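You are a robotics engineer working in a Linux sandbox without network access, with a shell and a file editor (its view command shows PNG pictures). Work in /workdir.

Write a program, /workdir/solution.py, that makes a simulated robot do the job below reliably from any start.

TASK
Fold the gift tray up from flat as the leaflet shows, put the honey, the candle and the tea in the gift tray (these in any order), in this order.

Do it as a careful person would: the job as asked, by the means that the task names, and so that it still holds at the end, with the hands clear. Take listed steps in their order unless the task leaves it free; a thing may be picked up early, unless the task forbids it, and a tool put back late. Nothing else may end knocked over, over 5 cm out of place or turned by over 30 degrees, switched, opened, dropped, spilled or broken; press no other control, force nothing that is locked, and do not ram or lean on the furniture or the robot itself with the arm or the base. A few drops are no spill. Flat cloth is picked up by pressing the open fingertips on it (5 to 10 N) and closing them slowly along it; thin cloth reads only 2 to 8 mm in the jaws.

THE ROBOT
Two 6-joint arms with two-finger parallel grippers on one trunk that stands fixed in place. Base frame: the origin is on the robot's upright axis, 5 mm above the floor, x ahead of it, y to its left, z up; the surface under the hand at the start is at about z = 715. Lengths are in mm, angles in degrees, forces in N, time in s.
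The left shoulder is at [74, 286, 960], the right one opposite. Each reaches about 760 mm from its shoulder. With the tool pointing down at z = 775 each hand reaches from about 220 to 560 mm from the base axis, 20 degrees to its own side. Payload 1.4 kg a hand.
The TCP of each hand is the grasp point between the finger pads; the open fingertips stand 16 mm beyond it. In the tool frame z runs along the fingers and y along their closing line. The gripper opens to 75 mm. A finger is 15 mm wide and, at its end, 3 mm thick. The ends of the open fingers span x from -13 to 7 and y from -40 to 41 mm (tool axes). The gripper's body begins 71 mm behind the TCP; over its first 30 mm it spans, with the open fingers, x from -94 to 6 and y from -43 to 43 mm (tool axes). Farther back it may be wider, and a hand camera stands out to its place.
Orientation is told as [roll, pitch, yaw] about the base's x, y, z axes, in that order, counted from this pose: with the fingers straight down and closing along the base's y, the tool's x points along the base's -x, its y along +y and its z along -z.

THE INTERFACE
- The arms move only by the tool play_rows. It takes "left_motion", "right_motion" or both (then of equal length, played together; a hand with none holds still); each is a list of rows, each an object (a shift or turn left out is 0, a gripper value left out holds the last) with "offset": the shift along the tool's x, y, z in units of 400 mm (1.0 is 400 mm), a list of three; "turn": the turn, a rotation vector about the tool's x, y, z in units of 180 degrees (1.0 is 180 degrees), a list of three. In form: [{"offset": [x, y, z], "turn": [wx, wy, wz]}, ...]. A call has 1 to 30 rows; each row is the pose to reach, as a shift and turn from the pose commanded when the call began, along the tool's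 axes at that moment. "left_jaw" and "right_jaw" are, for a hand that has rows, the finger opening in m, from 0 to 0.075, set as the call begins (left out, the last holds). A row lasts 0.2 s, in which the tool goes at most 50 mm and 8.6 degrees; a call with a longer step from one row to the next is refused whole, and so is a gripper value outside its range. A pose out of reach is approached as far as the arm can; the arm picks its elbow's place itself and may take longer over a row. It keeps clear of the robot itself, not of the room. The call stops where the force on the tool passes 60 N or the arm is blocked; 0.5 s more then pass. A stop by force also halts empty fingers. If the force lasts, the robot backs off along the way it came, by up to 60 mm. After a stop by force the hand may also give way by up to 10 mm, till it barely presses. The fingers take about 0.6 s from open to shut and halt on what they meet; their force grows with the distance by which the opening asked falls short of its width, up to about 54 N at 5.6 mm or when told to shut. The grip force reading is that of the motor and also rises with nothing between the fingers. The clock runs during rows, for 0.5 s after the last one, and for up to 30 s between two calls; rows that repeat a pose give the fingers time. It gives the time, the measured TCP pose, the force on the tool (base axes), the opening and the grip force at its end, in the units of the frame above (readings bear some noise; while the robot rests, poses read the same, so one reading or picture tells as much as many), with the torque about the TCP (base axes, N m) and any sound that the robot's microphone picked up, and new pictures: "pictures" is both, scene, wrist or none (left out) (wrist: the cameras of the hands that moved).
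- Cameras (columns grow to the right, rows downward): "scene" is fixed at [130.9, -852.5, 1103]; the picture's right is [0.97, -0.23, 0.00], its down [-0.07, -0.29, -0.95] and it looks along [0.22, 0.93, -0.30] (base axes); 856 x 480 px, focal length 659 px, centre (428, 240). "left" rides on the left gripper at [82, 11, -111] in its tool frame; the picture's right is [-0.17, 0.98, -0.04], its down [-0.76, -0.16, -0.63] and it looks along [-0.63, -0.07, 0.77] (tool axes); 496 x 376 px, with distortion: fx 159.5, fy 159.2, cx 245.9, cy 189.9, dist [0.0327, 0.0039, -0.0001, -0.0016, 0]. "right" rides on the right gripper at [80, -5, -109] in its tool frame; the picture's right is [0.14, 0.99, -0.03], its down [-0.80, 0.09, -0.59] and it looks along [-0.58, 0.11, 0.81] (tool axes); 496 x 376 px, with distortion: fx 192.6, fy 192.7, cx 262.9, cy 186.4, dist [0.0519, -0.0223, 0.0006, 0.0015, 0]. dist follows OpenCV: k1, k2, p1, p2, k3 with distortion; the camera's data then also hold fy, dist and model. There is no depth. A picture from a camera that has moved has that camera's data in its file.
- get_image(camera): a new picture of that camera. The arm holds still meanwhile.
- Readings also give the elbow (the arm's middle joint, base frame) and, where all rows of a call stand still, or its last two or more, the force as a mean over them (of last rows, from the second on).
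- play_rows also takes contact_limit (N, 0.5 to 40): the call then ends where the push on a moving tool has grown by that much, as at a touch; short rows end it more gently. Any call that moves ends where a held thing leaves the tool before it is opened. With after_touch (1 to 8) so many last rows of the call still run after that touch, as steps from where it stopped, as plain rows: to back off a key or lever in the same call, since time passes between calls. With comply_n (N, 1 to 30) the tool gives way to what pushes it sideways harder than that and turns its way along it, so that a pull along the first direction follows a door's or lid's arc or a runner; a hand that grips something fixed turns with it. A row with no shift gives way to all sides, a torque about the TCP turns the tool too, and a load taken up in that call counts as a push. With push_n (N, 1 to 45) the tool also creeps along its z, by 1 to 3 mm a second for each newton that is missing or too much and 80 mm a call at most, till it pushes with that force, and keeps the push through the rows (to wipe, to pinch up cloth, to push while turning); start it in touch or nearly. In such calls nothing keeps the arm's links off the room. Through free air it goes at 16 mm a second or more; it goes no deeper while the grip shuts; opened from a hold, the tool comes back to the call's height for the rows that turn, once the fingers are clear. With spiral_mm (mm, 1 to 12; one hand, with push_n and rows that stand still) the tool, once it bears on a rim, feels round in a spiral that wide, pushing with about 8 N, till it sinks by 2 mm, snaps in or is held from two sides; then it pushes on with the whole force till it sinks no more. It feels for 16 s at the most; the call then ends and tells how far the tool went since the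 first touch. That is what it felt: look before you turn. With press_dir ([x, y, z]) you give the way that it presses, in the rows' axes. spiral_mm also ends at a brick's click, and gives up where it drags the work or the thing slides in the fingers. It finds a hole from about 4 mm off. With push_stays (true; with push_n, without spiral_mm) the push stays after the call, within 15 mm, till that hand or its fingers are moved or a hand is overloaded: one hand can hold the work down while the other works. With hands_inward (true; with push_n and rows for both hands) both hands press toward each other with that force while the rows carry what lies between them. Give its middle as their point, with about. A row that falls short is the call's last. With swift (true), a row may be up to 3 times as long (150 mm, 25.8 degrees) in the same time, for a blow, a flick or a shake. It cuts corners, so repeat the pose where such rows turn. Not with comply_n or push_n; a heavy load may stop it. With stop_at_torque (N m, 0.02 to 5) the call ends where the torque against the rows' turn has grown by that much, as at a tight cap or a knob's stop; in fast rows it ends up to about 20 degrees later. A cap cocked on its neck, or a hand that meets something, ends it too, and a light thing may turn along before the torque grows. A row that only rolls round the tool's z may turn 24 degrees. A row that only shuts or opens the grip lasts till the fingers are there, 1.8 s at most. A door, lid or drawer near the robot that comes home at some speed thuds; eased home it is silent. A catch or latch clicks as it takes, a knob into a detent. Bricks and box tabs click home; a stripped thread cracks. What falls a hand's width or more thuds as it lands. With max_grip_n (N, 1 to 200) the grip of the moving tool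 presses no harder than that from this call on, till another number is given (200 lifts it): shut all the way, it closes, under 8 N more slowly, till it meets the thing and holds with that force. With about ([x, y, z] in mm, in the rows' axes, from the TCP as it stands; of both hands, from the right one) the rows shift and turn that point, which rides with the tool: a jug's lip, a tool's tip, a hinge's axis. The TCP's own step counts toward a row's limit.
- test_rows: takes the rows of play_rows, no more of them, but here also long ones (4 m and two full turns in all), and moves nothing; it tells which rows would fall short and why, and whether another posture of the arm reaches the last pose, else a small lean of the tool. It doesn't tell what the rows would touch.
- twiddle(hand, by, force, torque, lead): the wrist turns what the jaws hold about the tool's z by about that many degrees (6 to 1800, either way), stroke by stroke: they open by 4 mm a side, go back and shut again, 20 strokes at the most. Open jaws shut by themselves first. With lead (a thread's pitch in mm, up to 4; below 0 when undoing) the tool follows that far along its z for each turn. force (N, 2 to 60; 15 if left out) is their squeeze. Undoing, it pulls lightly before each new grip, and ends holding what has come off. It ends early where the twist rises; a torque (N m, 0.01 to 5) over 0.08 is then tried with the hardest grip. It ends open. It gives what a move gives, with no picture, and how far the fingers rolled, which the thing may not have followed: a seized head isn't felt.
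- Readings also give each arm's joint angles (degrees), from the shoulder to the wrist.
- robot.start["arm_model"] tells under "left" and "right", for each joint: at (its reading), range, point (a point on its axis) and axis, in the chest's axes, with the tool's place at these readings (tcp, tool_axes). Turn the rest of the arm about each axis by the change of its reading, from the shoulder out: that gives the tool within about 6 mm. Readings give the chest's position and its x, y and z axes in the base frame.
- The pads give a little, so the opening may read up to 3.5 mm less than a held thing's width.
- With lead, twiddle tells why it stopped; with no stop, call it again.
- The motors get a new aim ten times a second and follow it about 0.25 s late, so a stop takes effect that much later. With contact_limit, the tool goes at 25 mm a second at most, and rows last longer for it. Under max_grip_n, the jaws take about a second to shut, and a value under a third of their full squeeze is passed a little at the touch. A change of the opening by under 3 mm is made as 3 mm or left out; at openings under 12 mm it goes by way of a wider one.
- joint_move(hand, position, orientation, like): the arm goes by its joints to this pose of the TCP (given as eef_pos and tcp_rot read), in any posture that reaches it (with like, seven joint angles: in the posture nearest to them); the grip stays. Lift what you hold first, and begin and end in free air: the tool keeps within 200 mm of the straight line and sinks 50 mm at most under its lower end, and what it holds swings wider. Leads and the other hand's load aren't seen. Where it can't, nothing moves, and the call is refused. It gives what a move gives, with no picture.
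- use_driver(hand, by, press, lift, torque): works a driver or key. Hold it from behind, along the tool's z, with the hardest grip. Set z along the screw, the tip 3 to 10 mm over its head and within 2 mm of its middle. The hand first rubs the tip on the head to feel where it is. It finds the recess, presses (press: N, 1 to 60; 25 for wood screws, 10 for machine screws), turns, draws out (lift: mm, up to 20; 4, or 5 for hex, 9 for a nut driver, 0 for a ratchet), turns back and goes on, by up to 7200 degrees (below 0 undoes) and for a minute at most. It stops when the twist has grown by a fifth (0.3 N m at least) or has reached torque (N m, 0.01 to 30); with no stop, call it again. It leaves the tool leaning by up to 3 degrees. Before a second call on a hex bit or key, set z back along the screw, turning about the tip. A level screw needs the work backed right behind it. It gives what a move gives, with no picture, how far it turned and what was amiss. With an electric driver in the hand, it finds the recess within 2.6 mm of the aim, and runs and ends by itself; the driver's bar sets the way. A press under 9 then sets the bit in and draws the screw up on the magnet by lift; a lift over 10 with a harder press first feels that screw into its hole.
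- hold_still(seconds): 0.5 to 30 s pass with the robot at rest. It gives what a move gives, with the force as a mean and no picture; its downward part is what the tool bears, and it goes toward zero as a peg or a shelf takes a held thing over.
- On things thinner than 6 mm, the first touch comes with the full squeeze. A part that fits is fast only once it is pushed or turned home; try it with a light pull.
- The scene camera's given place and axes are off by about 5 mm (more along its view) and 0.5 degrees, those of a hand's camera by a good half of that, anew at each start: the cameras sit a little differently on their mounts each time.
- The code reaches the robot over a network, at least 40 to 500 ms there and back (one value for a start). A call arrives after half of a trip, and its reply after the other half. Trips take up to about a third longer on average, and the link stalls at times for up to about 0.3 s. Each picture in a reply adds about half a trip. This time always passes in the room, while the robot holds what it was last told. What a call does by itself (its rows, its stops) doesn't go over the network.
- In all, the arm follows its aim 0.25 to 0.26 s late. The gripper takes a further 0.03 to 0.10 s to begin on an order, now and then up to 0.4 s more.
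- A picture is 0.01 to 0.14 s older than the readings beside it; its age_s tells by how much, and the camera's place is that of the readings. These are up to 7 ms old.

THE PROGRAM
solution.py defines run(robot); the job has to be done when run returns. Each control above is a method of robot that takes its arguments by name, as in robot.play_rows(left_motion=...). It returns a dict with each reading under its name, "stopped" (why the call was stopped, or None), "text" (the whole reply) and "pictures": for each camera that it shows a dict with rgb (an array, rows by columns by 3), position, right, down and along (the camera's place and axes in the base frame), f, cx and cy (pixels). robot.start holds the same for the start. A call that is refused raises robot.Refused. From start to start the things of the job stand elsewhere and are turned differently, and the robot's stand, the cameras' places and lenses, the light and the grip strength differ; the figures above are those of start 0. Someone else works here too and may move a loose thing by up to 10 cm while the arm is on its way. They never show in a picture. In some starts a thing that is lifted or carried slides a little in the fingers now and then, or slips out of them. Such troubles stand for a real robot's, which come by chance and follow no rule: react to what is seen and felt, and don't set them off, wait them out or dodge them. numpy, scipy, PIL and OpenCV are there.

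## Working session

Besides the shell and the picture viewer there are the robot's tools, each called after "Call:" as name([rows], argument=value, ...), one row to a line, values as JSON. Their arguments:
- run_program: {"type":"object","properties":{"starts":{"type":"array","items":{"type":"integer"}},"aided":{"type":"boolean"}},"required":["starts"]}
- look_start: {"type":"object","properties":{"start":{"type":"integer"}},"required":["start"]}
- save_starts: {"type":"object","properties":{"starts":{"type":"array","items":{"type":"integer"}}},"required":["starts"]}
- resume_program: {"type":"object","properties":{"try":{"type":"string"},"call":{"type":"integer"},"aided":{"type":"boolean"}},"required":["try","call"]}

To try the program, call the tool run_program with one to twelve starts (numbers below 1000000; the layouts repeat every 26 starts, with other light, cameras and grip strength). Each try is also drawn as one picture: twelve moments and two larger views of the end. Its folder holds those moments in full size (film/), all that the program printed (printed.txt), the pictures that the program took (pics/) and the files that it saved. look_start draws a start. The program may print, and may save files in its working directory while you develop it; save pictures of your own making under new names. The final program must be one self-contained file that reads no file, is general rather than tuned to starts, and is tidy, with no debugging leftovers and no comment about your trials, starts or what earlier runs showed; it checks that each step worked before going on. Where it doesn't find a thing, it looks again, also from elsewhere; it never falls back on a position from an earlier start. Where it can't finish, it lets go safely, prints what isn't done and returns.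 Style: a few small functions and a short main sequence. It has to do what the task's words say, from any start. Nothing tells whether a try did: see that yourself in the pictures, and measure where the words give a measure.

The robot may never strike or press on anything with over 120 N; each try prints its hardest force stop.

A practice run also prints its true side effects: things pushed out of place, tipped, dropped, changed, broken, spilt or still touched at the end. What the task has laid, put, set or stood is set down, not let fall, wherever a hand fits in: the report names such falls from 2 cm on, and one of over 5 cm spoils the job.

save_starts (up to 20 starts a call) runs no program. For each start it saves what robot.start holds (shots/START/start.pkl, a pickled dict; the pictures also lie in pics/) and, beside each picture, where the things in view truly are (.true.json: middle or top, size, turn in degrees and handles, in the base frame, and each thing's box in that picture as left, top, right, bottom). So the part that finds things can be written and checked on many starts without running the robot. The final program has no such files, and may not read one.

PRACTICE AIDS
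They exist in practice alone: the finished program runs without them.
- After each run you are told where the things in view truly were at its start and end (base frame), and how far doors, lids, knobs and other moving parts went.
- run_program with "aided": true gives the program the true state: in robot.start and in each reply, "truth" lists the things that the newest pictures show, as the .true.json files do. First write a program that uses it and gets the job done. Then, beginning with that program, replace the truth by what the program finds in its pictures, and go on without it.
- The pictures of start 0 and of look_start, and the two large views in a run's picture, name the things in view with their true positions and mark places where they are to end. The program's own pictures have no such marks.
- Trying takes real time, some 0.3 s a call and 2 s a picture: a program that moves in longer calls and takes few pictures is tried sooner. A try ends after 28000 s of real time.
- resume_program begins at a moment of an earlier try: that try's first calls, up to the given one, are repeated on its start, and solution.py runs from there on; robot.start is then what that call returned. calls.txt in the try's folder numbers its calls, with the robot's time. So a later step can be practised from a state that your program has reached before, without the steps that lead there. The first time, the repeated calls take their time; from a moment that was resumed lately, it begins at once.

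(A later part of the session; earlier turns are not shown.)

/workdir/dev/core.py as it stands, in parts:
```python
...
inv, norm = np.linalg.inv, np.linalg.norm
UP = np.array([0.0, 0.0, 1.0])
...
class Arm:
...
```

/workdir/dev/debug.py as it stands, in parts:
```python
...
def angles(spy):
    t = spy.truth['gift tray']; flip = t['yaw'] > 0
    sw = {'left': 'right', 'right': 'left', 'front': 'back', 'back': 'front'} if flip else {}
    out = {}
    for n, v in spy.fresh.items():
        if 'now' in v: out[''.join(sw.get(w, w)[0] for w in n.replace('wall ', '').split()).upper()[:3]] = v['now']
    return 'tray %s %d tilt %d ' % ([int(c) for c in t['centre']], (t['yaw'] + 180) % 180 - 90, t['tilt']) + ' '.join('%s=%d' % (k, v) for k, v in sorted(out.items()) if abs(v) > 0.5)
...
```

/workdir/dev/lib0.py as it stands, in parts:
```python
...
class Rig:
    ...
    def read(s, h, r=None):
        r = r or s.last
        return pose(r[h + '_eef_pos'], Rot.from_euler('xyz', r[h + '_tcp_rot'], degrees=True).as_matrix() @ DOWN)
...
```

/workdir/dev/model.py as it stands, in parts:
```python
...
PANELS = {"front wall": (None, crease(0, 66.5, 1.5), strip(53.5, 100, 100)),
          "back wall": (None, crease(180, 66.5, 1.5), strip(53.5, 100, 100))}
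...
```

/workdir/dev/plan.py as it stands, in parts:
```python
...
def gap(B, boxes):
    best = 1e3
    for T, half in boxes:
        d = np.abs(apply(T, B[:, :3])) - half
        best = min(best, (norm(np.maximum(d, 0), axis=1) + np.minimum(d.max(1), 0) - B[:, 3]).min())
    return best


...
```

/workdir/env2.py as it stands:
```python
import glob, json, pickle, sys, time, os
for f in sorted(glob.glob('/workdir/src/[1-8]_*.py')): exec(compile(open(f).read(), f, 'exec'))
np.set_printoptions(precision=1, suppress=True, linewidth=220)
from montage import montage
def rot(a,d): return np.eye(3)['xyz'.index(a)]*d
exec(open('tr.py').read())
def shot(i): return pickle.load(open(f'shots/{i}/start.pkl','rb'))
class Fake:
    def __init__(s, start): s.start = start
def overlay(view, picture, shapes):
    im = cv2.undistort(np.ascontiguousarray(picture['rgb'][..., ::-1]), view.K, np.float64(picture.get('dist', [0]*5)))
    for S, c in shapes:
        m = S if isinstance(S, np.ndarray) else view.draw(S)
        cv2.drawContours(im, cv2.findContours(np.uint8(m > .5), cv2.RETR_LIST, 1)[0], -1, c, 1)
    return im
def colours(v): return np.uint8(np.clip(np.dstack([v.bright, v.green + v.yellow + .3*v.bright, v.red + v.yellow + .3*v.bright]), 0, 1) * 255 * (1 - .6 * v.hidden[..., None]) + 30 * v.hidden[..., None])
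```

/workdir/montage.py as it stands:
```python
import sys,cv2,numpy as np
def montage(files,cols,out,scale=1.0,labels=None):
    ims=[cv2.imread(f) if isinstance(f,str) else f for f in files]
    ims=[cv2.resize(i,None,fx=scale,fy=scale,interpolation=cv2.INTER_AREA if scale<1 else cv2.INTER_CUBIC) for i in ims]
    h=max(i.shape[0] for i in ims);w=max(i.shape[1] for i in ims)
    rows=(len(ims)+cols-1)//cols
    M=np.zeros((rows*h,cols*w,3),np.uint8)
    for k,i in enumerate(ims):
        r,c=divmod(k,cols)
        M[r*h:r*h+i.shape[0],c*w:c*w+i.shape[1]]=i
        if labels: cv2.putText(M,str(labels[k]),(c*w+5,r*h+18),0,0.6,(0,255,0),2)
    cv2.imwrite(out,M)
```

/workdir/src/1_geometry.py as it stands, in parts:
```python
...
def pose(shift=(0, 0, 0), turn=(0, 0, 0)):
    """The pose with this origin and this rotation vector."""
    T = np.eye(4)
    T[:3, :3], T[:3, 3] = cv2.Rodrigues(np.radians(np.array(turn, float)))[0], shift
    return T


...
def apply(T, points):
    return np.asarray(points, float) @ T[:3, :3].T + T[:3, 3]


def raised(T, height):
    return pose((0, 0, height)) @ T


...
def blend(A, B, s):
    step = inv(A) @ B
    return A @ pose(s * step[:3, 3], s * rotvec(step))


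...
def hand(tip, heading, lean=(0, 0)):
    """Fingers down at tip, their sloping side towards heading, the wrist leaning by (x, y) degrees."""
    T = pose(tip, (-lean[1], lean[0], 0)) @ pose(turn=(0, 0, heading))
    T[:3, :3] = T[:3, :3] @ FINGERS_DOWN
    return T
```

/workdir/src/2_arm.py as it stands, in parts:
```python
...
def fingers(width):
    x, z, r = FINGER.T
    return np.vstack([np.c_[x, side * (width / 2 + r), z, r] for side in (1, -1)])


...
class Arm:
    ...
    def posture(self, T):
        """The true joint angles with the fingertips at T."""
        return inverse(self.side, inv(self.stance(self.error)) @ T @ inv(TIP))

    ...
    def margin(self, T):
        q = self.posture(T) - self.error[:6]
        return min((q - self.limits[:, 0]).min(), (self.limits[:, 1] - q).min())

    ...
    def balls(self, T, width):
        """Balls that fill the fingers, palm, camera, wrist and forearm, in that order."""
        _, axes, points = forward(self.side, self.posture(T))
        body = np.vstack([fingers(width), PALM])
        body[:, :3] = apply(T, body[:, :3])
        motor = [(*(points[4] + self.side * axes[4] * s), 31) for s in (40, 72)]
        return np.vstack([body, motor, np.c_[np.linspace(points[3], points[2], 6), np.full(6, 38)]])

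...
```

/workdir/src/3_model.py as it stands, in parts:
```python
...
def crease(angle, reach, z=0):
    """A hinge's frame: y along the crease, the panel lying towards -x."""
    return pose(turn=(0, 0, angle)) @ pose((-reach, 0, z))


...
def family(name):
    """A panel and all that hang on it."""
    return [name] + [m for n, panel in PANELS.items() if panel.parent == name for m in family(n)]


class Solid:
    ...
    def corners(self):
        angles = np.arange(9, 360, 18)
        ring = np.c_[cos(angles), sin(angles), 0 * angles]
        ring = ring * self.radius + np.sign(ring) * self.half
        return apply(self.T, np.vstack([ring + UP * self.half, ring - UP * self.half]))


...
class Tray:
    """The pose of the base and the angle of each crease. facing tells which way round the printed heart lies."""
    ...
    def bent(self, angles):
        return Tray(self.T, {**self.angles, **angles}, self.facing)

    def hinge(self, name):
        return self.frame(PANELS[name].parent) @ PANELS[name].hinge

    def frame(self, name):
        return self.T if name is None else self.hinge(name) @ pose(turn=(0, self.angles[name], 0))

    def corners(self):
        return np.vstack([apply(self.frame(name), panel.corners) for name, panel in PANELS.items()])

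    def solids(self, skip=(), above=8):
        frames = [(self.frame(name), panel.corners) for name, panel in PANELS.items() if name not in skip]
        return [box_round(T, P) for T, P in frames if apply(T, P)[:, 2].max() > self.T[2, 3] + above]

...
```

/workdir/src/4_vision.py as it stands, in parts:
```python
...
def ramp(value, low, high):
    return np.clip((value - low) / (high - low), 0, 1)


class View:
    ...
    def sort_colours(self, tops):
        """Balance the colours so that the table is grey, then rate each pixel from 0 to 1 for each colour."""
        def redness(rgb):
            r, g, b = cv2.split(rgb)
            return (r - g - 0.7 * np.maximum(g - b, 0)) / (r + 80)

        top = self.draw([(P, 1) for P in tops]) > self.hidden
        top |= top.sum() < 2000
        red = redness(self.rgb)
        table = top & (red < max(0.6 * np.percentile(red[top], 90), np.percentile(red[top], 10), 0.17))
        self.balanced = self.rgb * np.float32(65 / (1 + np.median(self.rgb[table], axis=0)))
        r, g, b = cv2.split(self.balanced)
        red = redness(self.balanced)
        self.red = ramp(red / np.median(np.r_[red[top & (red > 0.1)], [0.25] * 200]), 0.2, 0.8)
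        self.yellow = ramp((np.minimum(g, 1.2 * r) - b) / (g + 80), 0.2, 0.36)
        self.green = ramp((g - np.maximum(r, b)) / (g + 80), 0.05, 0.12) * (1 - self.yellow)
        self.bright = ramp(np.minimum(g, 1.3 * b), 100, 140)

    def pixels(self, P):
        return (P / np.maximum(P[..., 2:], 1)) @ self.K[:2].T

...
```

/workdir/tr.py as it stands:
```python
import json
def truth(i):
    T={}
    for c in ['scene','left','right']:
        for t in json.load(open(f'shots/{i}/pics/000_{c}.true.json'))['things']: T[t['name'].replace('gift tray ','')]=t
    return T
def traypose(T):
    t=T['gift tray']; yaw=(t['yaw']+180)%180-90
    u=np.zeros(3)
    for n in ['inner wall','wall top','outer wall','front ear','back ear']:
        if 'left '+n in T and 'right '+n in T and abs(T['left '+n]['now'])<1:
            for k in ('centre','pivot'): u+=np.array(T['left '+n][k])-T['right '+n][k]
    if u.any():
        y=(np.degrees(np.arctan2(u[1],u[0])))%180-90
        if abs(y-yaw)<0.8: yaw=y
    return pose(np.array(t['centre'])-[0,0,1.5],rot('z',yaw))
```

View /workdir/m1.png

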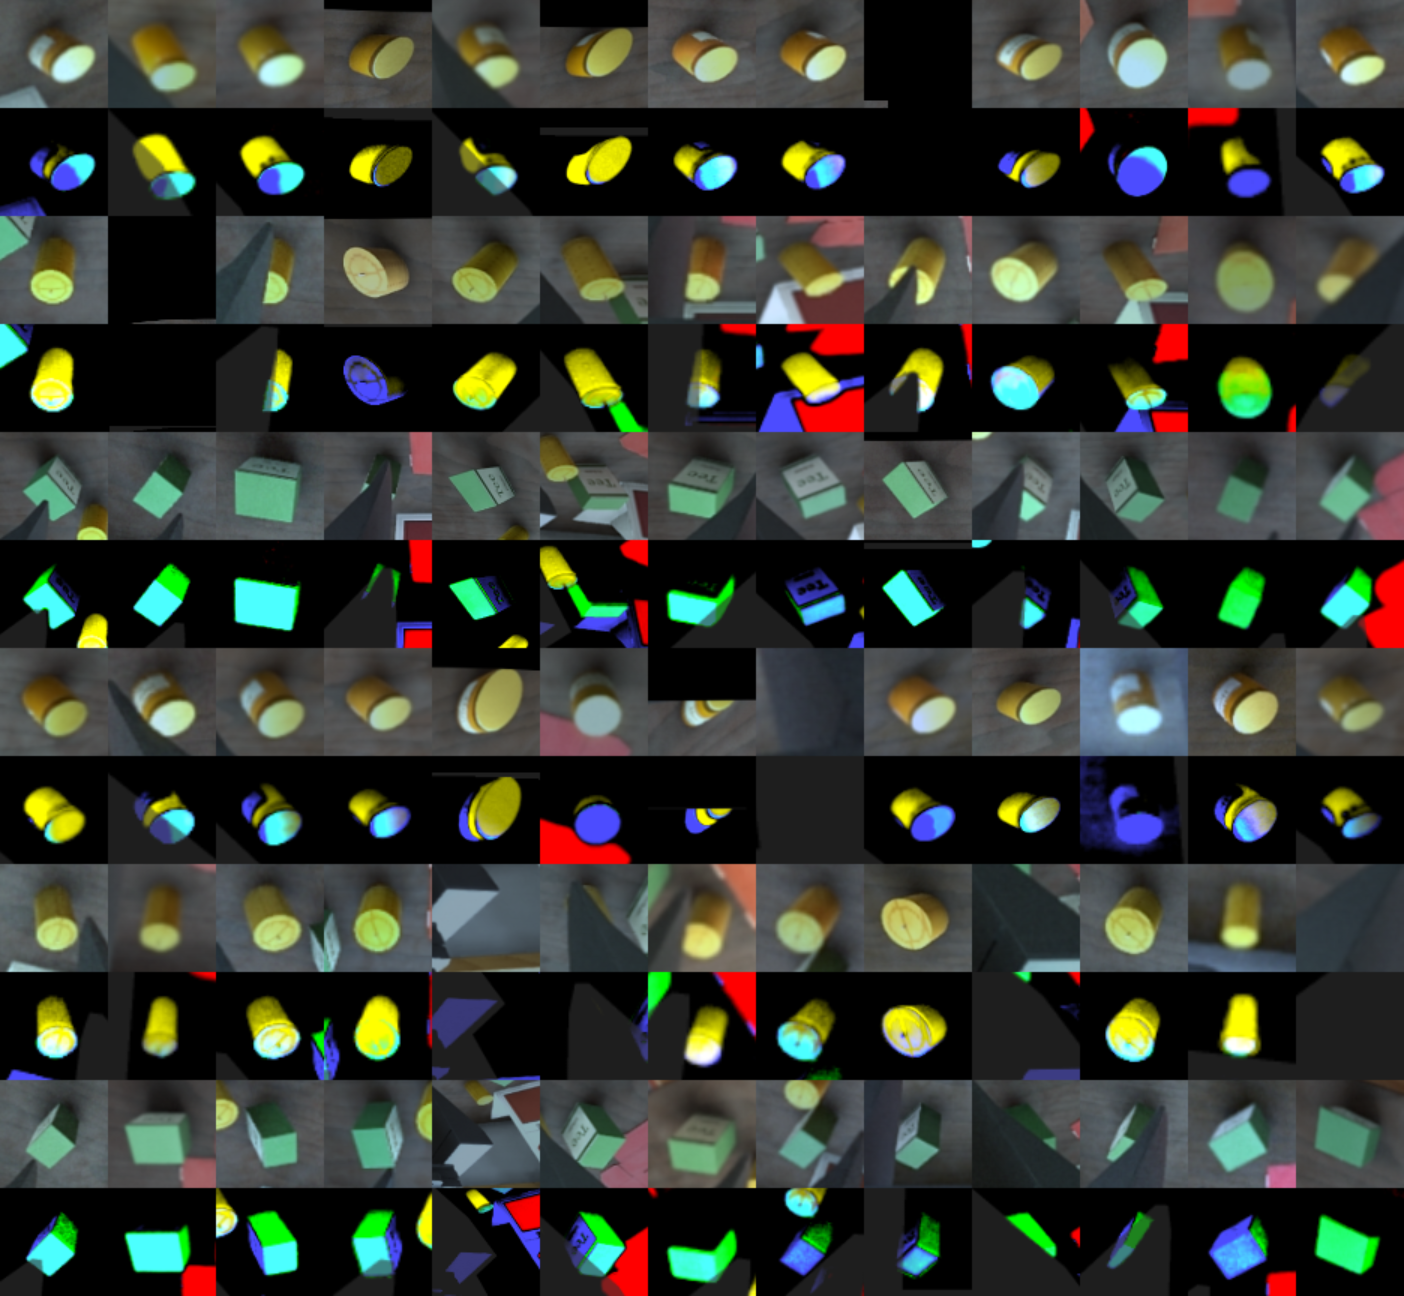

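```bash
cd /workdir && python3 - <<'E'
s=open('src/4_vision.py').read()
a=s.index('        self.yellow ='); b=s.index('    def pixels')
s=s[:a]+'''        self.yellow = ramp((np.minimum(r, (r + g) / 2) - b) / (g + 80), 0.12, 0.26) * (1 - self.red)
        self.green = ramp((g - np.maximum(r, b)) / (g + 80), 0.03, 0.08) * (1 - self.yellow)
        self.bright = ramp(g, 90, 125) * (1 - self.red)

'''+s[b:]
open('src/4_vision.py','w').write(s)
E
cat > src/5_bench.py <<'E'
# ---------------------------------------------------------------- the workplace

CUBE = np.array(list(product((1, -1), repeat=3)))


def rest_pose(arm):
    return hand((290, 345 * arm.side, 930), 0)


def towards_foot(arm, T, lean):
    """A lean of the wrist towards the arm's own foot, which lengthens the reach."""
    way = (arm.foot - T)[:2, 3]
    return lean * way / norm(way)


class Bench:
    """The robot and what it knows of the things on the table."""

    def __init__(self, robot):
        self.robot = robot
        self.arms = [Arm(robot, name) for name in ENDS]
        self.tray, self.things = Tray(pose((380, 0, 720))), {}

    def other(self, arm):
        return self.arms[arm is self.arms[0]]

    def clearance(self, arm, keys, tray, skip, rival):
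        """How safely the arm passes these keys: 0 is barely, 1 is with ease. skip names what it may touch."""
        score = min(arm.margin(key.T) for key in keys) / 8
        if score < 0:
            return score - 5
        B = np.vstack([arm.balls(key.T, key.width) for key in keys])
        scores = [1, score, (TRUNK.gap(B) - 10) / 20, ((B[:, 2] - B[:, 3])[B[:, 3] > 4].min() - tray.T[2, 3]) / 8,
                  ((norm(B[:, None, :3] - rival[:, :3], axis=2) - B[:, 3:] - rival[:, 3]).min() - 10) / 20]
        scores += [(thing.gap(B) - 2) / 15 for name, thing in self.things.items() if name not in skip]
        self.why = scores + [min([9] + [(panel.gap(B) + 3) / 8 for panel in tray.solids(skip)])]
        return min(self.why)

    def choose(self, options, tray, skip=(), rival=None):
        """The best of (cost, arm, stroke) as (clearance, arm, stroke); a stroke gives the keys for a tray.

        The other arm is taken to be at rest unless rival gives its balls.
        """
        best, choice = -np.inf, None
        resting = {self.other(arm): arm.balls(rest_pose(arm), 0) for arm in self.arms}
        for cost, arm, stroke in sorted(options, key=lambda option: option[0]):
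            if 1 - cost <= best:
                break
            clearance = self.clearance(arm, stroke(tray), tray, skip, resting[arm] if rival is None else rival)
            if clearance - cost - (clearance < 0) > best:
                best, choice = clearance - cost - (clearance < 0), (clearance, arm, stroke)
        return choice


E
cat > src/6_fold.py <<'E'
# ---------------------------------------------------------------- strokes

def astride(H, x, y, z, roll, width, heading, tilt):
    """The hand closing across the crease H, its inner fingertip at (x, y, z), rolled inwards about the crease."""
    return H @ pose((x, y, z), (0, roll, 0)) @ hand((-width / 2, 0, abs(tilt) / 10), heading, (0, tilt))


def land(T, width, force, height=90, aside=(0, 0, 0)):
    """Come down on T, from a little aside, and bear on it."""
    above = pose(aside) @ T
    return [Key(raised(above, height), width), Key(raised(above, 40), width, rest=0, speed=80),
            Key(raised(above, 9), width, rest=0, speed=80), Key(raised(T, 7), width, exact=True),
            Key(raised(T, -2), width, speed=25), Key(raised(T, -2), width, -force * UP, rest=2)]


def hold_stroke(spot, heading, lean, tray):
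    return land(tray.T @ hand((*spot, 3), heading, lean), 0, 25)


def drag_stroke(goal, spot, heading, tilt, tray):
    """Bear on the base with both fingertips and slide the tray to goal."""
    grip = pose((*spot, 3), (0, 0, heading)) @ hand((0, 0, 0), 0, (tilt, 0))
    slide = [Key(raised(blend(tray.T, goal, s) @ grip, -2), 75, -12 * UP, rest=2 * (s == 1)) for s in (0.33, 0.67, 1)]
    return land(tray.T @ grip, 75, 12) + slide + [Key(goal @ grip, 75), Key(raised(goal @ grip, 90), 75, speed=100)]


def wall_stroke(name, spot, heading, tilt, roll, tray):
    """Pin the base with one finger, press the wall's edge with the other and roll the wall up with the hand.

    A wall that is more than half up is instead closed far over, so that it springs back to upright.
    """
    H, angle, length = tray.hinge(name), tray.angles[name], 53.5
    out, up = length * cos(angle), length * sin(angle)
    inset = min(50, (69.5 if angle < 12 else 72) - out)
    shut = max(13, inset * cos(roll) + 3 - inset * sin(roll) * np.tan(np.radians(75 - roll)))

    def at(a, width, z=-0.5):
        return astride(H, inset, spot, z, a, width, heading, tilt)

    def pinned(a, width, inwards=0, **how):
        push = np.r_[H[:3, :3] @ (inwards, 0, -35), H[:3, 1] * 35 * min(55, width * cos(a)) / 2]
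        return Key(at(a, width), width, push, **how)

    def span(a):
        rise = np.clip((up + inset * sin(a)) / length, 0, 0.75)
        return min(out + inset, length * np.sqrt(1 - rise ** 2) + inset * cos(a))

    keys = land(at(-2.5, 75, 1.5), 75, 35, 80, H[:3, 0] * (angle >= 12) * min(0, 62 - out - inset))
    if angle > 50:
        keys += [pinned(4, inset + 5), pinned(roll, inset + 5, 3)]
        keys += [pinned(roll, width, 5) for width in np.linspace(inset + 5, shut, 4)[1:]]
        keys += [pinned(roll, shut, 5, rest=27), pinned(roll, 40), pinned(roll - 10, 60), pinned(0, 70)]
    else:
        keys += [pinned(-2.5, 67)] * (angle < 5) + [pinned(-2.5, span(0), jaw=shut, grip=14, rest=3)]
        keys += [pinned(a, span(a), 3, jaw=shut, grip=14, rest=8 * (a == roll)) for a in range(0, roll + 1, 8)]
        keys += [Key(at(a, 75), 75, -15 * UP, rest=a == 0, speed=80) for a in (roll, roll / 2, 0)]
    return keys + [Key(keys[-1].T, keys[-1].width), Key(raised(keys[-1].T, 80), keys[-1].width, speed=100)]


def upright_stroke(name, goal, spot, heading, tilt, tray):
    """Take a standing wall by its faces and turn it to goal."""
    H, angle = tray.hinge(name), tray.angles[name]

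    def at(a, radius):
        return H @ pose(turn=(0, a, 0)) @ pose((-radius, spot, 0), (0, -90, 0)) @ hand((0, 0, 0), heading, (0, tilt))

    return [Key(at(angle, 100), 50), Key(at(angle, 37), 50, exact=True), Key(at(angle, 37), 3, jaw=0, grip=25, rest=3),
            Key(at(goal, 37), 3, -4 * UP, jaw=0, grip=25, rest=10), Key(at(goal, 37), 40, rest=2),
            Key(raised(at(goal, 37), 60), 40, speed=100)]


def ear_stroke(name, heading, swivel, lean, tray):
    """Sweep an ear far round its crease with the shut fingers, so that it springs back to square."""
    H, angle, up = tray.hinge(name), tray.angles[name], np.sign(PANELS[name].corners[0, 1])
    low = fingers(0)[fingers(0)[:, 2] > -30]

    def at(a, off=0):
        s = (a + 25) / 181
        T = tray.T @ hand((0, 0, 0), heading + up * swivel * s, lean + 12 * s * (H[:3, 2] @ tray.T[:3, :2]))
        E = H @ pose(turn=(0, a, 0))
        bulge = (low[:, :3] @ T[:3, :3].T @ E[:3, 2] + low[:, 3]).max()
        T[:3, 3] = apply(E, (-48, up * np.interp(a, (0, 65, 90, 150), (12, 26, 24, 14)), -1.5 - off - bulge))
        return T

    keys = [Key(raised(at(angle, 10), 70)), Key(at(angle, 10))]
    keys += [Key(at(a), rest=10 * (a == 156)) for a in np.linspace(angle, 156, 9)]
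    return keys + [Key(at(115), rest=0), Key(at(78)), Key(raised(at(78), 65))]


def nudge_stroke(end, spot, heading, tilt, lean, tray):
    """Press the shut fingers against the far edge of a flat end flap and lift it by friction."""
    H = tray.hinge(end + " outer") @ PANELS[end + " top"].hinge

    def at(a, radius=59, z=0):
        return astride(H, -radius * cos(a), spot, radius * sin(a) + z, -lean, 5, heading, tilt)

    keys = [Key(at(0, 66, 90)), Key(at(0, 66, 45), rest=0), Key(at(0, 66, 6), exact=True),
            Key(at(0, 66, -2), push=-3 * UP, speed=25), Key(at(0, 59, -2), push=H[:3, :3] @ (12, 0, -2), rest=2)]
    keys += [Key(at(a), push=(H @ pose(turn=(0, a, 0)))[:3, :3] @ (9, 0, 1.3)) for a in range(12, 61, 12)]
    return keys + [Key(at(60, 72)), Key(at(60, 72, 30))]


def end_stroke(end, heading, tilt, lean, tray):
    """Scoop a lifted end flap up and over the ears, tuck it down inside and squeeze it till its tabs snap in."""
    H = tray.hinge(end + " outer")
    edge = min(-95, apply(inv(H) @ tray.frame(end + " inner"), (-52.2, 0, -1.5))[0])
    scoop = [(edge - 15, 85, -lean, 0), (edge - 15, 45, -lean, 0), (edge - 15, 4, -lean, 0), (edge + 9, 4, -lean, 0),
             (-86, 20, -lean, 0), (-66, 43, -30, 0), (-38, 62, -22, 0), (-2, 67, -18, 0), (20, 66, -15, 0)]
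    tuck = [(40, 62, -12, 65), (40, 45, -12, 65), (38, 22, 0, 45), (25, 15, 0, 28), (27, 12, 16, 39)]
    squeeze = [(23, 13, 16, 34), (18, 14, 8, 25), (10, 15, 0, 12), (9, 13, 8, 15), (9, 13, 14, 20), (9, 13, 20, 24)]
    leave = [(16, 14, 10, 40), (18, 14, 0, 35), (18, 90, 0, 35)]

    def key(x, z, roll, width, **how):
        return Key(astride(H, x, 0, z, roll, width, heading, tilt), width, grip=25, exact=(x, z) == (edge - 15, 4), **how)

    return [key(*k) for k in scoop + tuck] + [key(*k, jaw=0, rest=2) for k in squeeze] + [key(*k) for k in leave]


# ---------------------------------------------------------------- plans: lists of (clearance, arm, stroke)

TILTS = (0, 10, -10, 20, -20)
SPOTS = (0, 35, -35, 70, -70)


def plan_wall(bench, name, tray):
    angle = tray.angles[name]
    variants = product(bench.arms, SPOTS, (90, -90), TILTS[:1 if angle < 5 else 5], (34, 28) if angle > 50 else (40, 32))
    options = [(abs(spot) / 600 + abs(tilt) / 50 - roll / 30, arm, partial(wall_stroke, name, spot, heading, tilt, roll))
               for arm, spot, heading, tilt, roll in variants]
    return [bench.choose(options, tray, family(name))]


def plan_upright(bench, name, tray):
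    options = [(abs(spot) / 600 + abs(tilt) / 70, arm, partial(upright_stroke, name, 96, spot, heading, tilt))
               for arm, spot, heading, tilt in product(bench.arms, SPOTS, (90, -90), TILTS)]
    return [bench.choose(options, tray, family(name))]


def with_holder(bench, arm, options, tray, skip):
    """Have the other arm hold the base down at its own end, leaning out of the way."""
    holder = bench.other(arm)
    variants = product((0, -20, 20), (62, 48), range(-90, 91, 30), (0, -15), (24, 12, 0))
    holds = [(abs(x) / 400 - y / 150 + abs(heading) / 400 - back / 150 - lean / 100, holder,
              partial(hold_stroke, (x, y * holder.side), heading, (back, lean * holder.side)))
             for x, y, heading, back, lean in variants]
    hold = bench.choose(holds, tray)
    return [hold, bench.choose(options, tray, skip, holder.balls(hold[2](tray)[-1].T, 0))]


def plan_ear(bench, name, tray):
    end, wall, _ = name.split()
    arm, inwards = bench.arms[end == "right"], 1 if wall == "front" else -1
    leans = [(0, 0)] + [(size, way) for size in (12, 24) for way in range(0, 360, 45)]
    options = []
    for heading, swivel, (size, way) in product(range(-135, 136, 15), (0, 45), leans):
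        last = heading - swivel * inwards * arm.side
        leading = max(0, inwards * cos(heading) - 0.3) + 2 * max(0, -inwards * cos(last) - 0.4 * arm.side * sin(last))
        options.append((size / 100 + swivel / 600 + leading / 4, arm,
                        partial(ear_stroke, name, heading, swivel, size * np.array([cos(way), sin(way)]))))
    return with_holder(bench, arm, options, tray, [name])


def plan_nudge(bench, end, tray):
    arm = bench.arms[end == "right"]
    options = [(abs(spot) / 200 + abs(tilt) / 50 + abs(lean - 20) / 100, arm, partial(nudge_stroke, end, spot, heading, tilt, lean))
               for spot, heading, tilt, lean in product((0, 10, -10), (90, -90), TILTS, (20, 10))]
    return with_holder(bench, arm, options, tray, family(end + " outer"))


def plan_end(bench, end, tray):
    arm = bench.arms[end == "right"]
    options = [(abs(tilt) / 50 - lean / 40, arm, partial(end_stroke, end, heading, tilt, lean))
               for heading, tilt, lean in product((90, -90), TILTS, (42, 35, 28))]
    return with_holder(bench, arm, options, tray, [name for name in PANELS if end in name])


E
cat > c6.py <<'E'
exec(open('env2.py').read())
b=Bench(Fake(shot(0)))
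def stages(T):
    t=Tray(T); ears=[n for n in PANELS if 'ear' in n]
    for w in ('front wall','back wall'):
        yield w[0]+'0',partial(plan_wall,b,w,t)
        yield w[0]+'70',partial(plan_wall,b,w,t.bent({w:70}))
    t=t.bent({'front wall':89,'back wall':89,**dict.fromkeys(ears,-25)})
    for n in ears:
        yield ''.join(w[0] for w in n.split()),partial(plan_ear,b,n,t); t=t.bent({n:83})
    yield 'ln',partial(plan_nudge,b,'left',t)
    yield 'le',partial(plan_end,b,'left',t.bent({'left top':30}))
    t=t.bent(dict.fromkeys(family('left outer'),90))
    yield 'rn',partial(plan_nudge,b,'right',t)
    yield 're',partial(plan_end,b,'right',t.bent({'right top':30}))
if __name__=='__main__':
  for x in (340,380):
    for n,f in stages(pose((x,0,720))):
        t0=time.time(); r=f(); print(x,n,'%.1fs'%(time.time()-t0),[('%.2f'%c,a.name[0],s.args[1:] if isinstance(s.args[0],str) else s.args) for c,a,s in r])
E
python3 c6.py
```

```text
340 f0 0.2s [('0.28', 'l', (0, -90, 0, 40))]
340 f70 0.0s [('1.00', 'l', (70, -90, 0, 34))]
340 b0 0.0s [('1.00', 'l', (0, 90, 0, 40))]
340 b70 0.0s [('1.00', 'l', (0, 90, 0, 34))]
340 lfe 1.6s [('1.00', 'r', ((0, -62), 30, (0, -24))), ('0.93', 'l', (75, 0, array([17., 17.])))]
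340 lbe 0.1s [('1.00', 'r', ((0, -62), 30, (0, -24))), ('1.00', 'l', (60, 0, array([0., 0.])))]
340 rfe 3.5s [('1.00', 'l', ((0, 62), -60, (0, 24))), ('0.74', 'r', (-60, 0, array([ 17., -17.])))]
340 rbe 0.6s [('1.00', 'l', ((0, 62), -60, (0, 24))), ('1.00', 'r', (-60, 0, array([-8.5, -8.5])))]
340 ln 0.1s [('1.00', 'r', ((0, -62), 60, (0, -24))), ('1.00', 'l', (0, 90, 0, 20))]
340 le 0.3s [('1.00', 'r', ((0, -62), 60, (0, -24))), ('0.53', 'l', (90, 10, 42))]
340 rn 0.1s [('1.00', 'l', ((0, 62), -30, (0, 12))), ('1.00', 'r', (0, -90, 0, 20))]
340 re 0.3s [('1.00', 'l', ((0, 62), -30, (0, 12))), ('-0.42', 'r', (-90, -10, 42))]
380 f0 0.1s [('1.00', 'l', (35, -90, 0, 32))]
380 f70 0.2s [('1.00', 'l', (70, -90, 0, 28))]
380 b0 0.1s [('1.00', 'l', (-70, 90, 0, 40))]
380 b70 0.0s [('1.00', 'l', (-35, 90, 0, 34))]
380 lfe 0.0s [('1.00', 'r', ((0, -62), 30, (0, -24))), ('1.00', 'l', (75, 0, array([0., 0.])))]
380 lbe 0.1s [('1.00', 'r', ((0, -62), 30, (0, -24))), ('1.00', 'l', (60, 0, array([0., 0.])))]
380 rfe 0.1s [('1.00', 'l', ((0, 62), -60, (0, 24))), ('1.00', 'r', (-75, 45, array([0., 0.])))]
380 rbe 0.5s [('1.00', 'l', ((0, 62), -60, (0, 24))), ('1.00', 'r', (-60, 0, array([-8.5, -8.5])))]
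380 ln 0.1s [('1.00', 'r', ((0, -62), 60, (0, -24))), ('1.00', 'l', (0, 90, 0, 20))]
380 le 0.2s [('1.00', 'r', ((0, -62), 60, (0, -24))), ('0.53', 'l', (90, 10, 42))]
380 rn 0.1s [('1.00', 'l', ((0, 62), -30, (0, 12))), ('1.00', 'r', (0, -90, 0, 20))]
380 re 0.4s [('1.00', 'l', ((0, 62), -30, (0, 12))), ('-0.23', 'r', (-90, -10, 42))]
```

```bash
cd /workdir && cat > c7.py <<'E'
__name__='x'; exec(open('c6.py').read())
for n,f in stages(pose((360,0,720))):
    if n not in('le','re','f0'): continue
    r=f(); t=f.args[2]
    if n=='f0':
        for k in r[0][2](t): print(r[0][1].posture(k.T),end=';')
        continue
    (c0,h,hs),(c1,a,s)=r; R=h.balls(hs(t)[-1].T,0); print('\n',n,hs.args,s.args)
    for k in s(t)[8:]:
        B=a.balls(k.T,k.width); D=norm(B[:,None,:3]-R[:,:3],axis=2)-B[:,3:]-R[:,3]
        b.clearance(a,[k],t,[m for m in PANELS if f.args[1] in m],R); print(np.array(b.why),[int(i) for i in np.unravel_index(D.argmin(),D.shape)])
E
python3 c7.py | cut -c1-400; python3 - <<'E'
import sys; sys.path.insert(0,'/workdir')
from montage import montage
montage(['/workdir/runs/032_start9/pics/416_scene.png','/workdir/runs/030_start9/pics/392_scene.png'],2,'/workdir/m1.png')
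E
```

```text
[ 53.4  25.  112.9  40.6  92.  -36.6];[ 53.4  30.5 115.6  32.4  92.  -36.6];[ 53.4  35.4 116.8  26.4  92.  -36.6];[ 53.4  35.7 116.8  26.   92.  -36.6];[ 53.4  37.3 117.   24.3  92.  -36.6];[ 53.4  37.3 117.   24.3  92.  -36.6];[ 52.9  37.6 116.3  24.6  92.  -37.1];[ 53.1  37.5 116.5  24.5  92.  -37. ];[ 52.   38.2 114.5  27.3  90.  -38. ];[ 48.8  41.2 107.6  36.5  84.  -41.5];[ 45.9  45.5  99.7  
 le ((0, -62), 60, (0, -24)) ('left', 90, 10, 42)
[ 1.   4.8  5.6 12.   3.5  6.2] [35, 28]
[1.  4.8 5.4 9.9 2.5 6. ] [18, 28]
[1.  5.2 5.  7.8 2.5 4.3] [18, 28]
[1.  4.3 4.7 6.8 2.1 1.8] [35, 28]
[1.  4.5 4.6 6.  2.3 1. ] [35, 28]
[1.  2.7 4.5 5.2 1.2 0.5] [44, 44]
[1.  2.7 4.5 5.4 1.3 0.6] [44, 44]
[1.  3.7 4.6 5.7 2.  0.8] [35, 28]
[1.  4.6 4.6 6.  2.7 1. ] [35, 28]
[1.  3.8 4.5 5.6 2.3 0.7] [35, 28]
[1.  3.1 4.5 5.4 1.8 0.6] [44, 44]
[1.  2.3 4.5 5.2 1.3 0.5] [44, 44]
[1.  3.6 4.6 5.6 2.4 0.8] [35, 28]
[1.  4.6 4.6 5.8 2.9 0.9] [35, 28]
[ 1.   3.1  6.6 15.3  3.3  8.7] [18, 28]

 re ((0, 62), -30, (0, 12)) ('right', -90, -10, 42)
[ 1.   4.8  5.6 12.   3.3  6.2] [28, 44]
[1.  4.8 5.4 9.9 2.6 6. ] [10, 26]
[1.  5.2 5.  7.8 2.7 4.3] [10, 26]
[1.  4.3 4.7 6.8 1.4 1.8] [44, 44]
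[1.  4.5 4.6 6.  1.7 1. ] [44, 44]
[ 1.   2.7  4.5  5.2 -0.3  0.5] [44, 44]
[ 1.   2.7  4.5  5.4 -0.3  0.6] [44, 44]
[1.  3.7 4.6 5.7 0.8 0.8] [44, 44]
[1.  4.6 4.6 6.  2.  1. ] [44, 44]
[1.  3.8 4.5 5.6 1.  0.7] [44, 44]
[1.  3.1 4.5 5.4 0.3 0.6] [44, 44]
[ 1.   2.3  4.5  5.2 -0.2  0.5] [44, 44]
[1.  3.6 4.6 5.6 0.9 0.8] [44, 44]
[1.  4.6 4.6 5.8 2.2 0.9] [44, 44]
[ 1.   3.1  6.6 15.3  2.9  8.7] [44, 44]
```

View /workdir/m1.png

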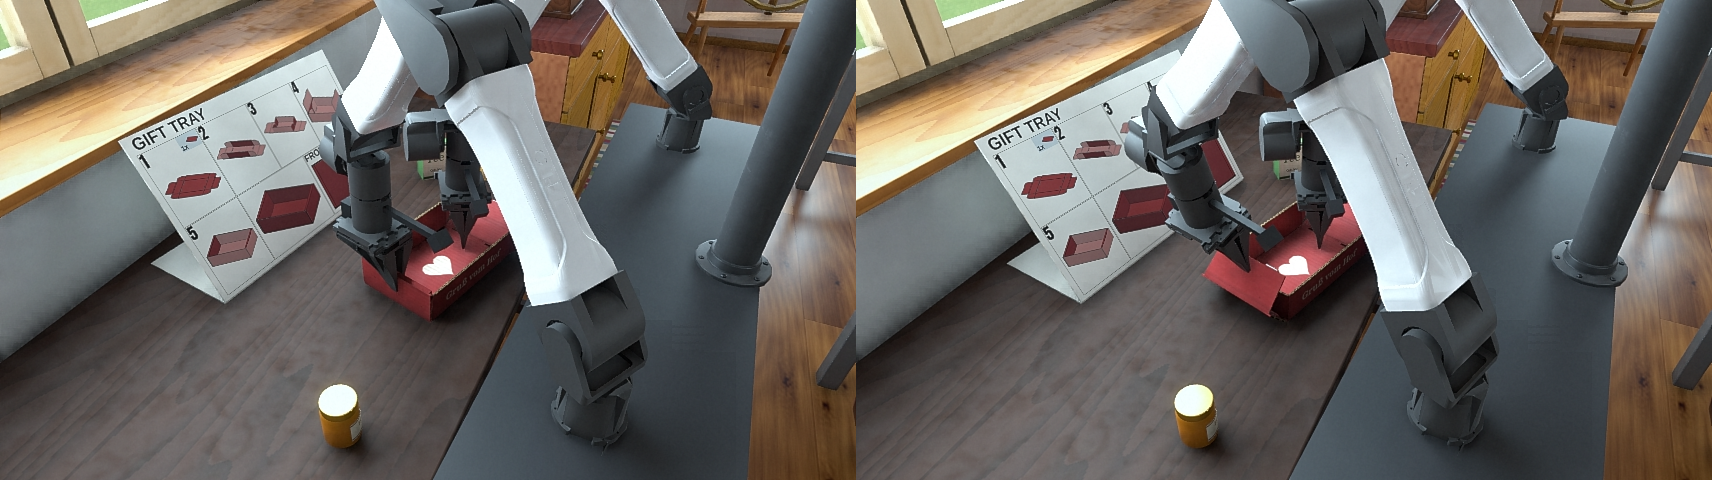

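```bash
cd /workdir && python3 - <<'E'
s=open('src/6_fold.py').read()
a=s.index('    variants = product((0, -20, 20)'); b=s.index('    hold = bench.choose')
s=s[:a]+'''    holds = []
    for (x, back), (y, lean), heading in product(((0, 0), (0, -12), (20, -24)), ((62, 0), (62, 12), (55, 24), (40, 30)),
                                                 range(-60, 61, 30)):
        T = hand((x, y * holder.side, 3), heading, (back, lean * holder.side))
        holds.append((apply(T, (-45, 0, -180)) @ (0.3, -holder.side, 0) / 300, holder, partial(hold_stroke, T)))
'''+s[b:]
s=s.replace('''def hold_stroke(spot, heading, lean, tray):
    return land(tray.T @ hand((*spot, 3), heading, lean), 0, 25)''','''def hold_stroke(spot, tray):
    return land(tray.T @ spot, 0, 25)''')
s=s.replace('''        last = heading - swivel * inwards * arm.side
        leading = max(0, inwards * cos(heading) - 0.3) + 2 * max(0, -inwards * cos(last) - 0.4 * arm.side * sin(last))
''','''        angles = np.array([0, 90, 156, 156])
        askew = heading + sense * (swivel * angles / 156 - angles) - (0 if wall == "front" else 180)
        leading = np.maximum(0, cos(askew) - 0.15).sum()  # the fingers' sloping side should trail
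''')
s=s.replace('''    arm, inwards = bench.arms[end == "right"], 1 if wall == "front" else -1
''','''    arm, sense = bench.arms[end == "right"], np.sign(PANELS[name].corners[0, 1])
''')
open('src/6_fold.py','w').write(s)
E
python3 c7.py | tail -16 | cut -c1-100 | head -8
cat > c8.py <<'E'
__name__='x'; exec(open('c6.py').read())
for y in eval(sys.argv[1]):
  for x in (320,350,380,410,440):
    for yaw in ((0,15,30,45) if y==0 else (-30,-15,0,15,30,45)):
        r=[(n,min(p[0] for p in f())) for n,f in stages(pose((x,y,720),(0,0,yaw)))]
        print(x,y,yaw,'%.1f'%min(c for n,c in r),' '.join('%s:%.1f'%(n,c) for n,c in r if c<0.3),flush=True)
E
export OMP_NUM_THREADS=1 OPENBLAS_NUM_THREADS=1; (python3 c8.py 0,120 > map1.txt 2>&1 &) ; (python3 c8.py 60, > map2.txt 2>&1 &) ; sleep 200; cat map1.txt map2.txt
```

```text
       [ 0. ,  0. ,  0. ,  1. ]]),) ('right', -90, 0, 42)
[ 1.   6.6  4.2 12.6  3.2  6.9] [37, 26]
[ 1.   6.6  4.  10.5  2.2  6.7] [5, 26]
[1.  7.  3.5 8.4 2.2 5.4] [5, 26]
[1.  6.1 3.3 7.4 1.7 3.3] [37, 26]
[1.  6.2 3.2 6.6 2.  2.6] [37, 26]
[1.  4.3 3.2 5.8 1.1 2. ] [37, 26]
[1.  4.3 3.2 5.9 1.2 2.1] [37, 26]
320 0 0 -0.7 f0:-0.7 rfe:-0.1
320 0 15 -0.5 lfe:-0.5 le:-0.4
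320 0 30 -1.4 lfe:-1.4 ln:-0.1 le:-1.0 re:0.0
320 0 45 -2.0 lfe:-1.9 rfe:0.3 rbe:0.3 ln:-1.6 le:-2.0 rn:0.3 re:-1.0
350 0 0 0.8 
350 0 15 0.2 le:0.2
350 0 30 -0.6 lfe:-0.4 ln:0.3 le:-0.6 re:0.1
350 0 45 -1.2 lfe:-0.4 ln:-0.7 le:-1.2 re:-0.8
380 0 0 1.0 
380 0 15 0.5 
380 0 30 -0.4 le:-0.4
380 0 45 -6.4 ln:-0.1 le:-0.9 re:-6.4
410 0 0 0.3 
410 0 15 0.9 
410 0 30 0.0 le:0.0
410 0 45 -6.4 rbe:0.1 le:-0.6 re:-6.4
440 0 0 0.1 f0:0.1
440 0 15 -6.4 b0:-6.4
440 0 30 0.5 
440 0 45 -6.4 rbe:-0.5 le:-0.4 rn:-6.4 re:-6.4
320 120 -30 -1.4 rfe:-1.4 le:-0.1 rn:-0.1 re:-1.0
320 120 -15 -1.0 rfe:-0.5 re:-1.0
320 120 0 -0.7 f0:-0.7 rfe:-0.1
320 120 15 -0.6 lfe:-0.5 le:-0.6 re:-0.1
320 120 30 -1.4 lfe:-1.4 ln:-0.1 le:-1.0 re:-0.2
320 120 45 -2.0 lfe:-1.9 rbe:0.1 ln:-1.6 le:-2.0 re:-0.8
350 120 -30 -0.6 rfe:-0.4 rn:0.3 re:-0.6
350 120 -15 -0.8 rfe:0.1 re:-0.8
350 120 0 0.7 
350 120 15 0.2 le:0.2
350 120 30 -0.6 lfe:-0.3 ln:0.3 le:-0.6 re:-0.5
350 120 45 -1.2 lfe:-0.4 rbe:-0.1 ln:-0.7 le:-1.2 re:-0.7
380 120 -30 -0.4 re:-0.4
380 120 -15 -0.7 re:-0.7
380 120 0 0.4 
380 120 15 0.5 
380 120 30 -0.4 rbe:0.2 le:-0.4
320 60 -30 -1.4 rfe:-1.4 le:-0.7 rn:-0.1 re:-1.0
320 60 -15 -0.6 rfe:-0.6 re:-0.4
320 60 0 -0.7 f0:-0.7 rfe:-0.1
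320 60 15 -0.5 lfe:-0.5 le:-0.4
320 60 30 -1.4 lfe:-1.4 ln:-0.1 le:-1.0 re:-0.5
320 60 45 -2.0 lfe:-1.9 ln:-1.6 le:-2.0 rn:0.3 re:-1.2
350 60 -30 -0.6 rfe:-0.4 le:-0.4 rn:0.3 re:-0.6
350 60 -15 0.1 rfe:0.1 re:0.2
350 60 0 0.8 
350 60 15 0.2 le:0.2
350 60 30 -0.6 lfe:-0.3 ln:0.3 le:-0.6 re:-0.1
350 60 45 -1.2 lfe:-0.4 ln:-0.7 le:-1.2 re:-1.0
380 60 -30 -0.4 re:-0.4
380 60 -15 0.5 
380 60 0 1.0 
380 60 15 0.5 
380 60 30 -0.4 le:-0.4
380 60 45 -6.4 rbe:0.2 ln:-0.1 le:-0.9 re:-6.4
410 60 -30 0.0 re:0.0
410 60 -15 0.7 
410 60 0 0.9 
410 60 15 0.7 
410 60 30 0.0 le:0.0
410 60 45 -6.4 rbe:-0.6 le:-0.6 re:-6.4
440 60 -30 -6.4 b0:-6.4 re:0.0
440 60 -15 -6.4 b0:-6.4
440 60 0 0.8 
440 60 15 0.7 
440 60 30 -0.3 rbe:-0.3
440 60 45 -6.4 rbe:-6.4 le:-0.4 rn:-6.4 re:-6.4
```

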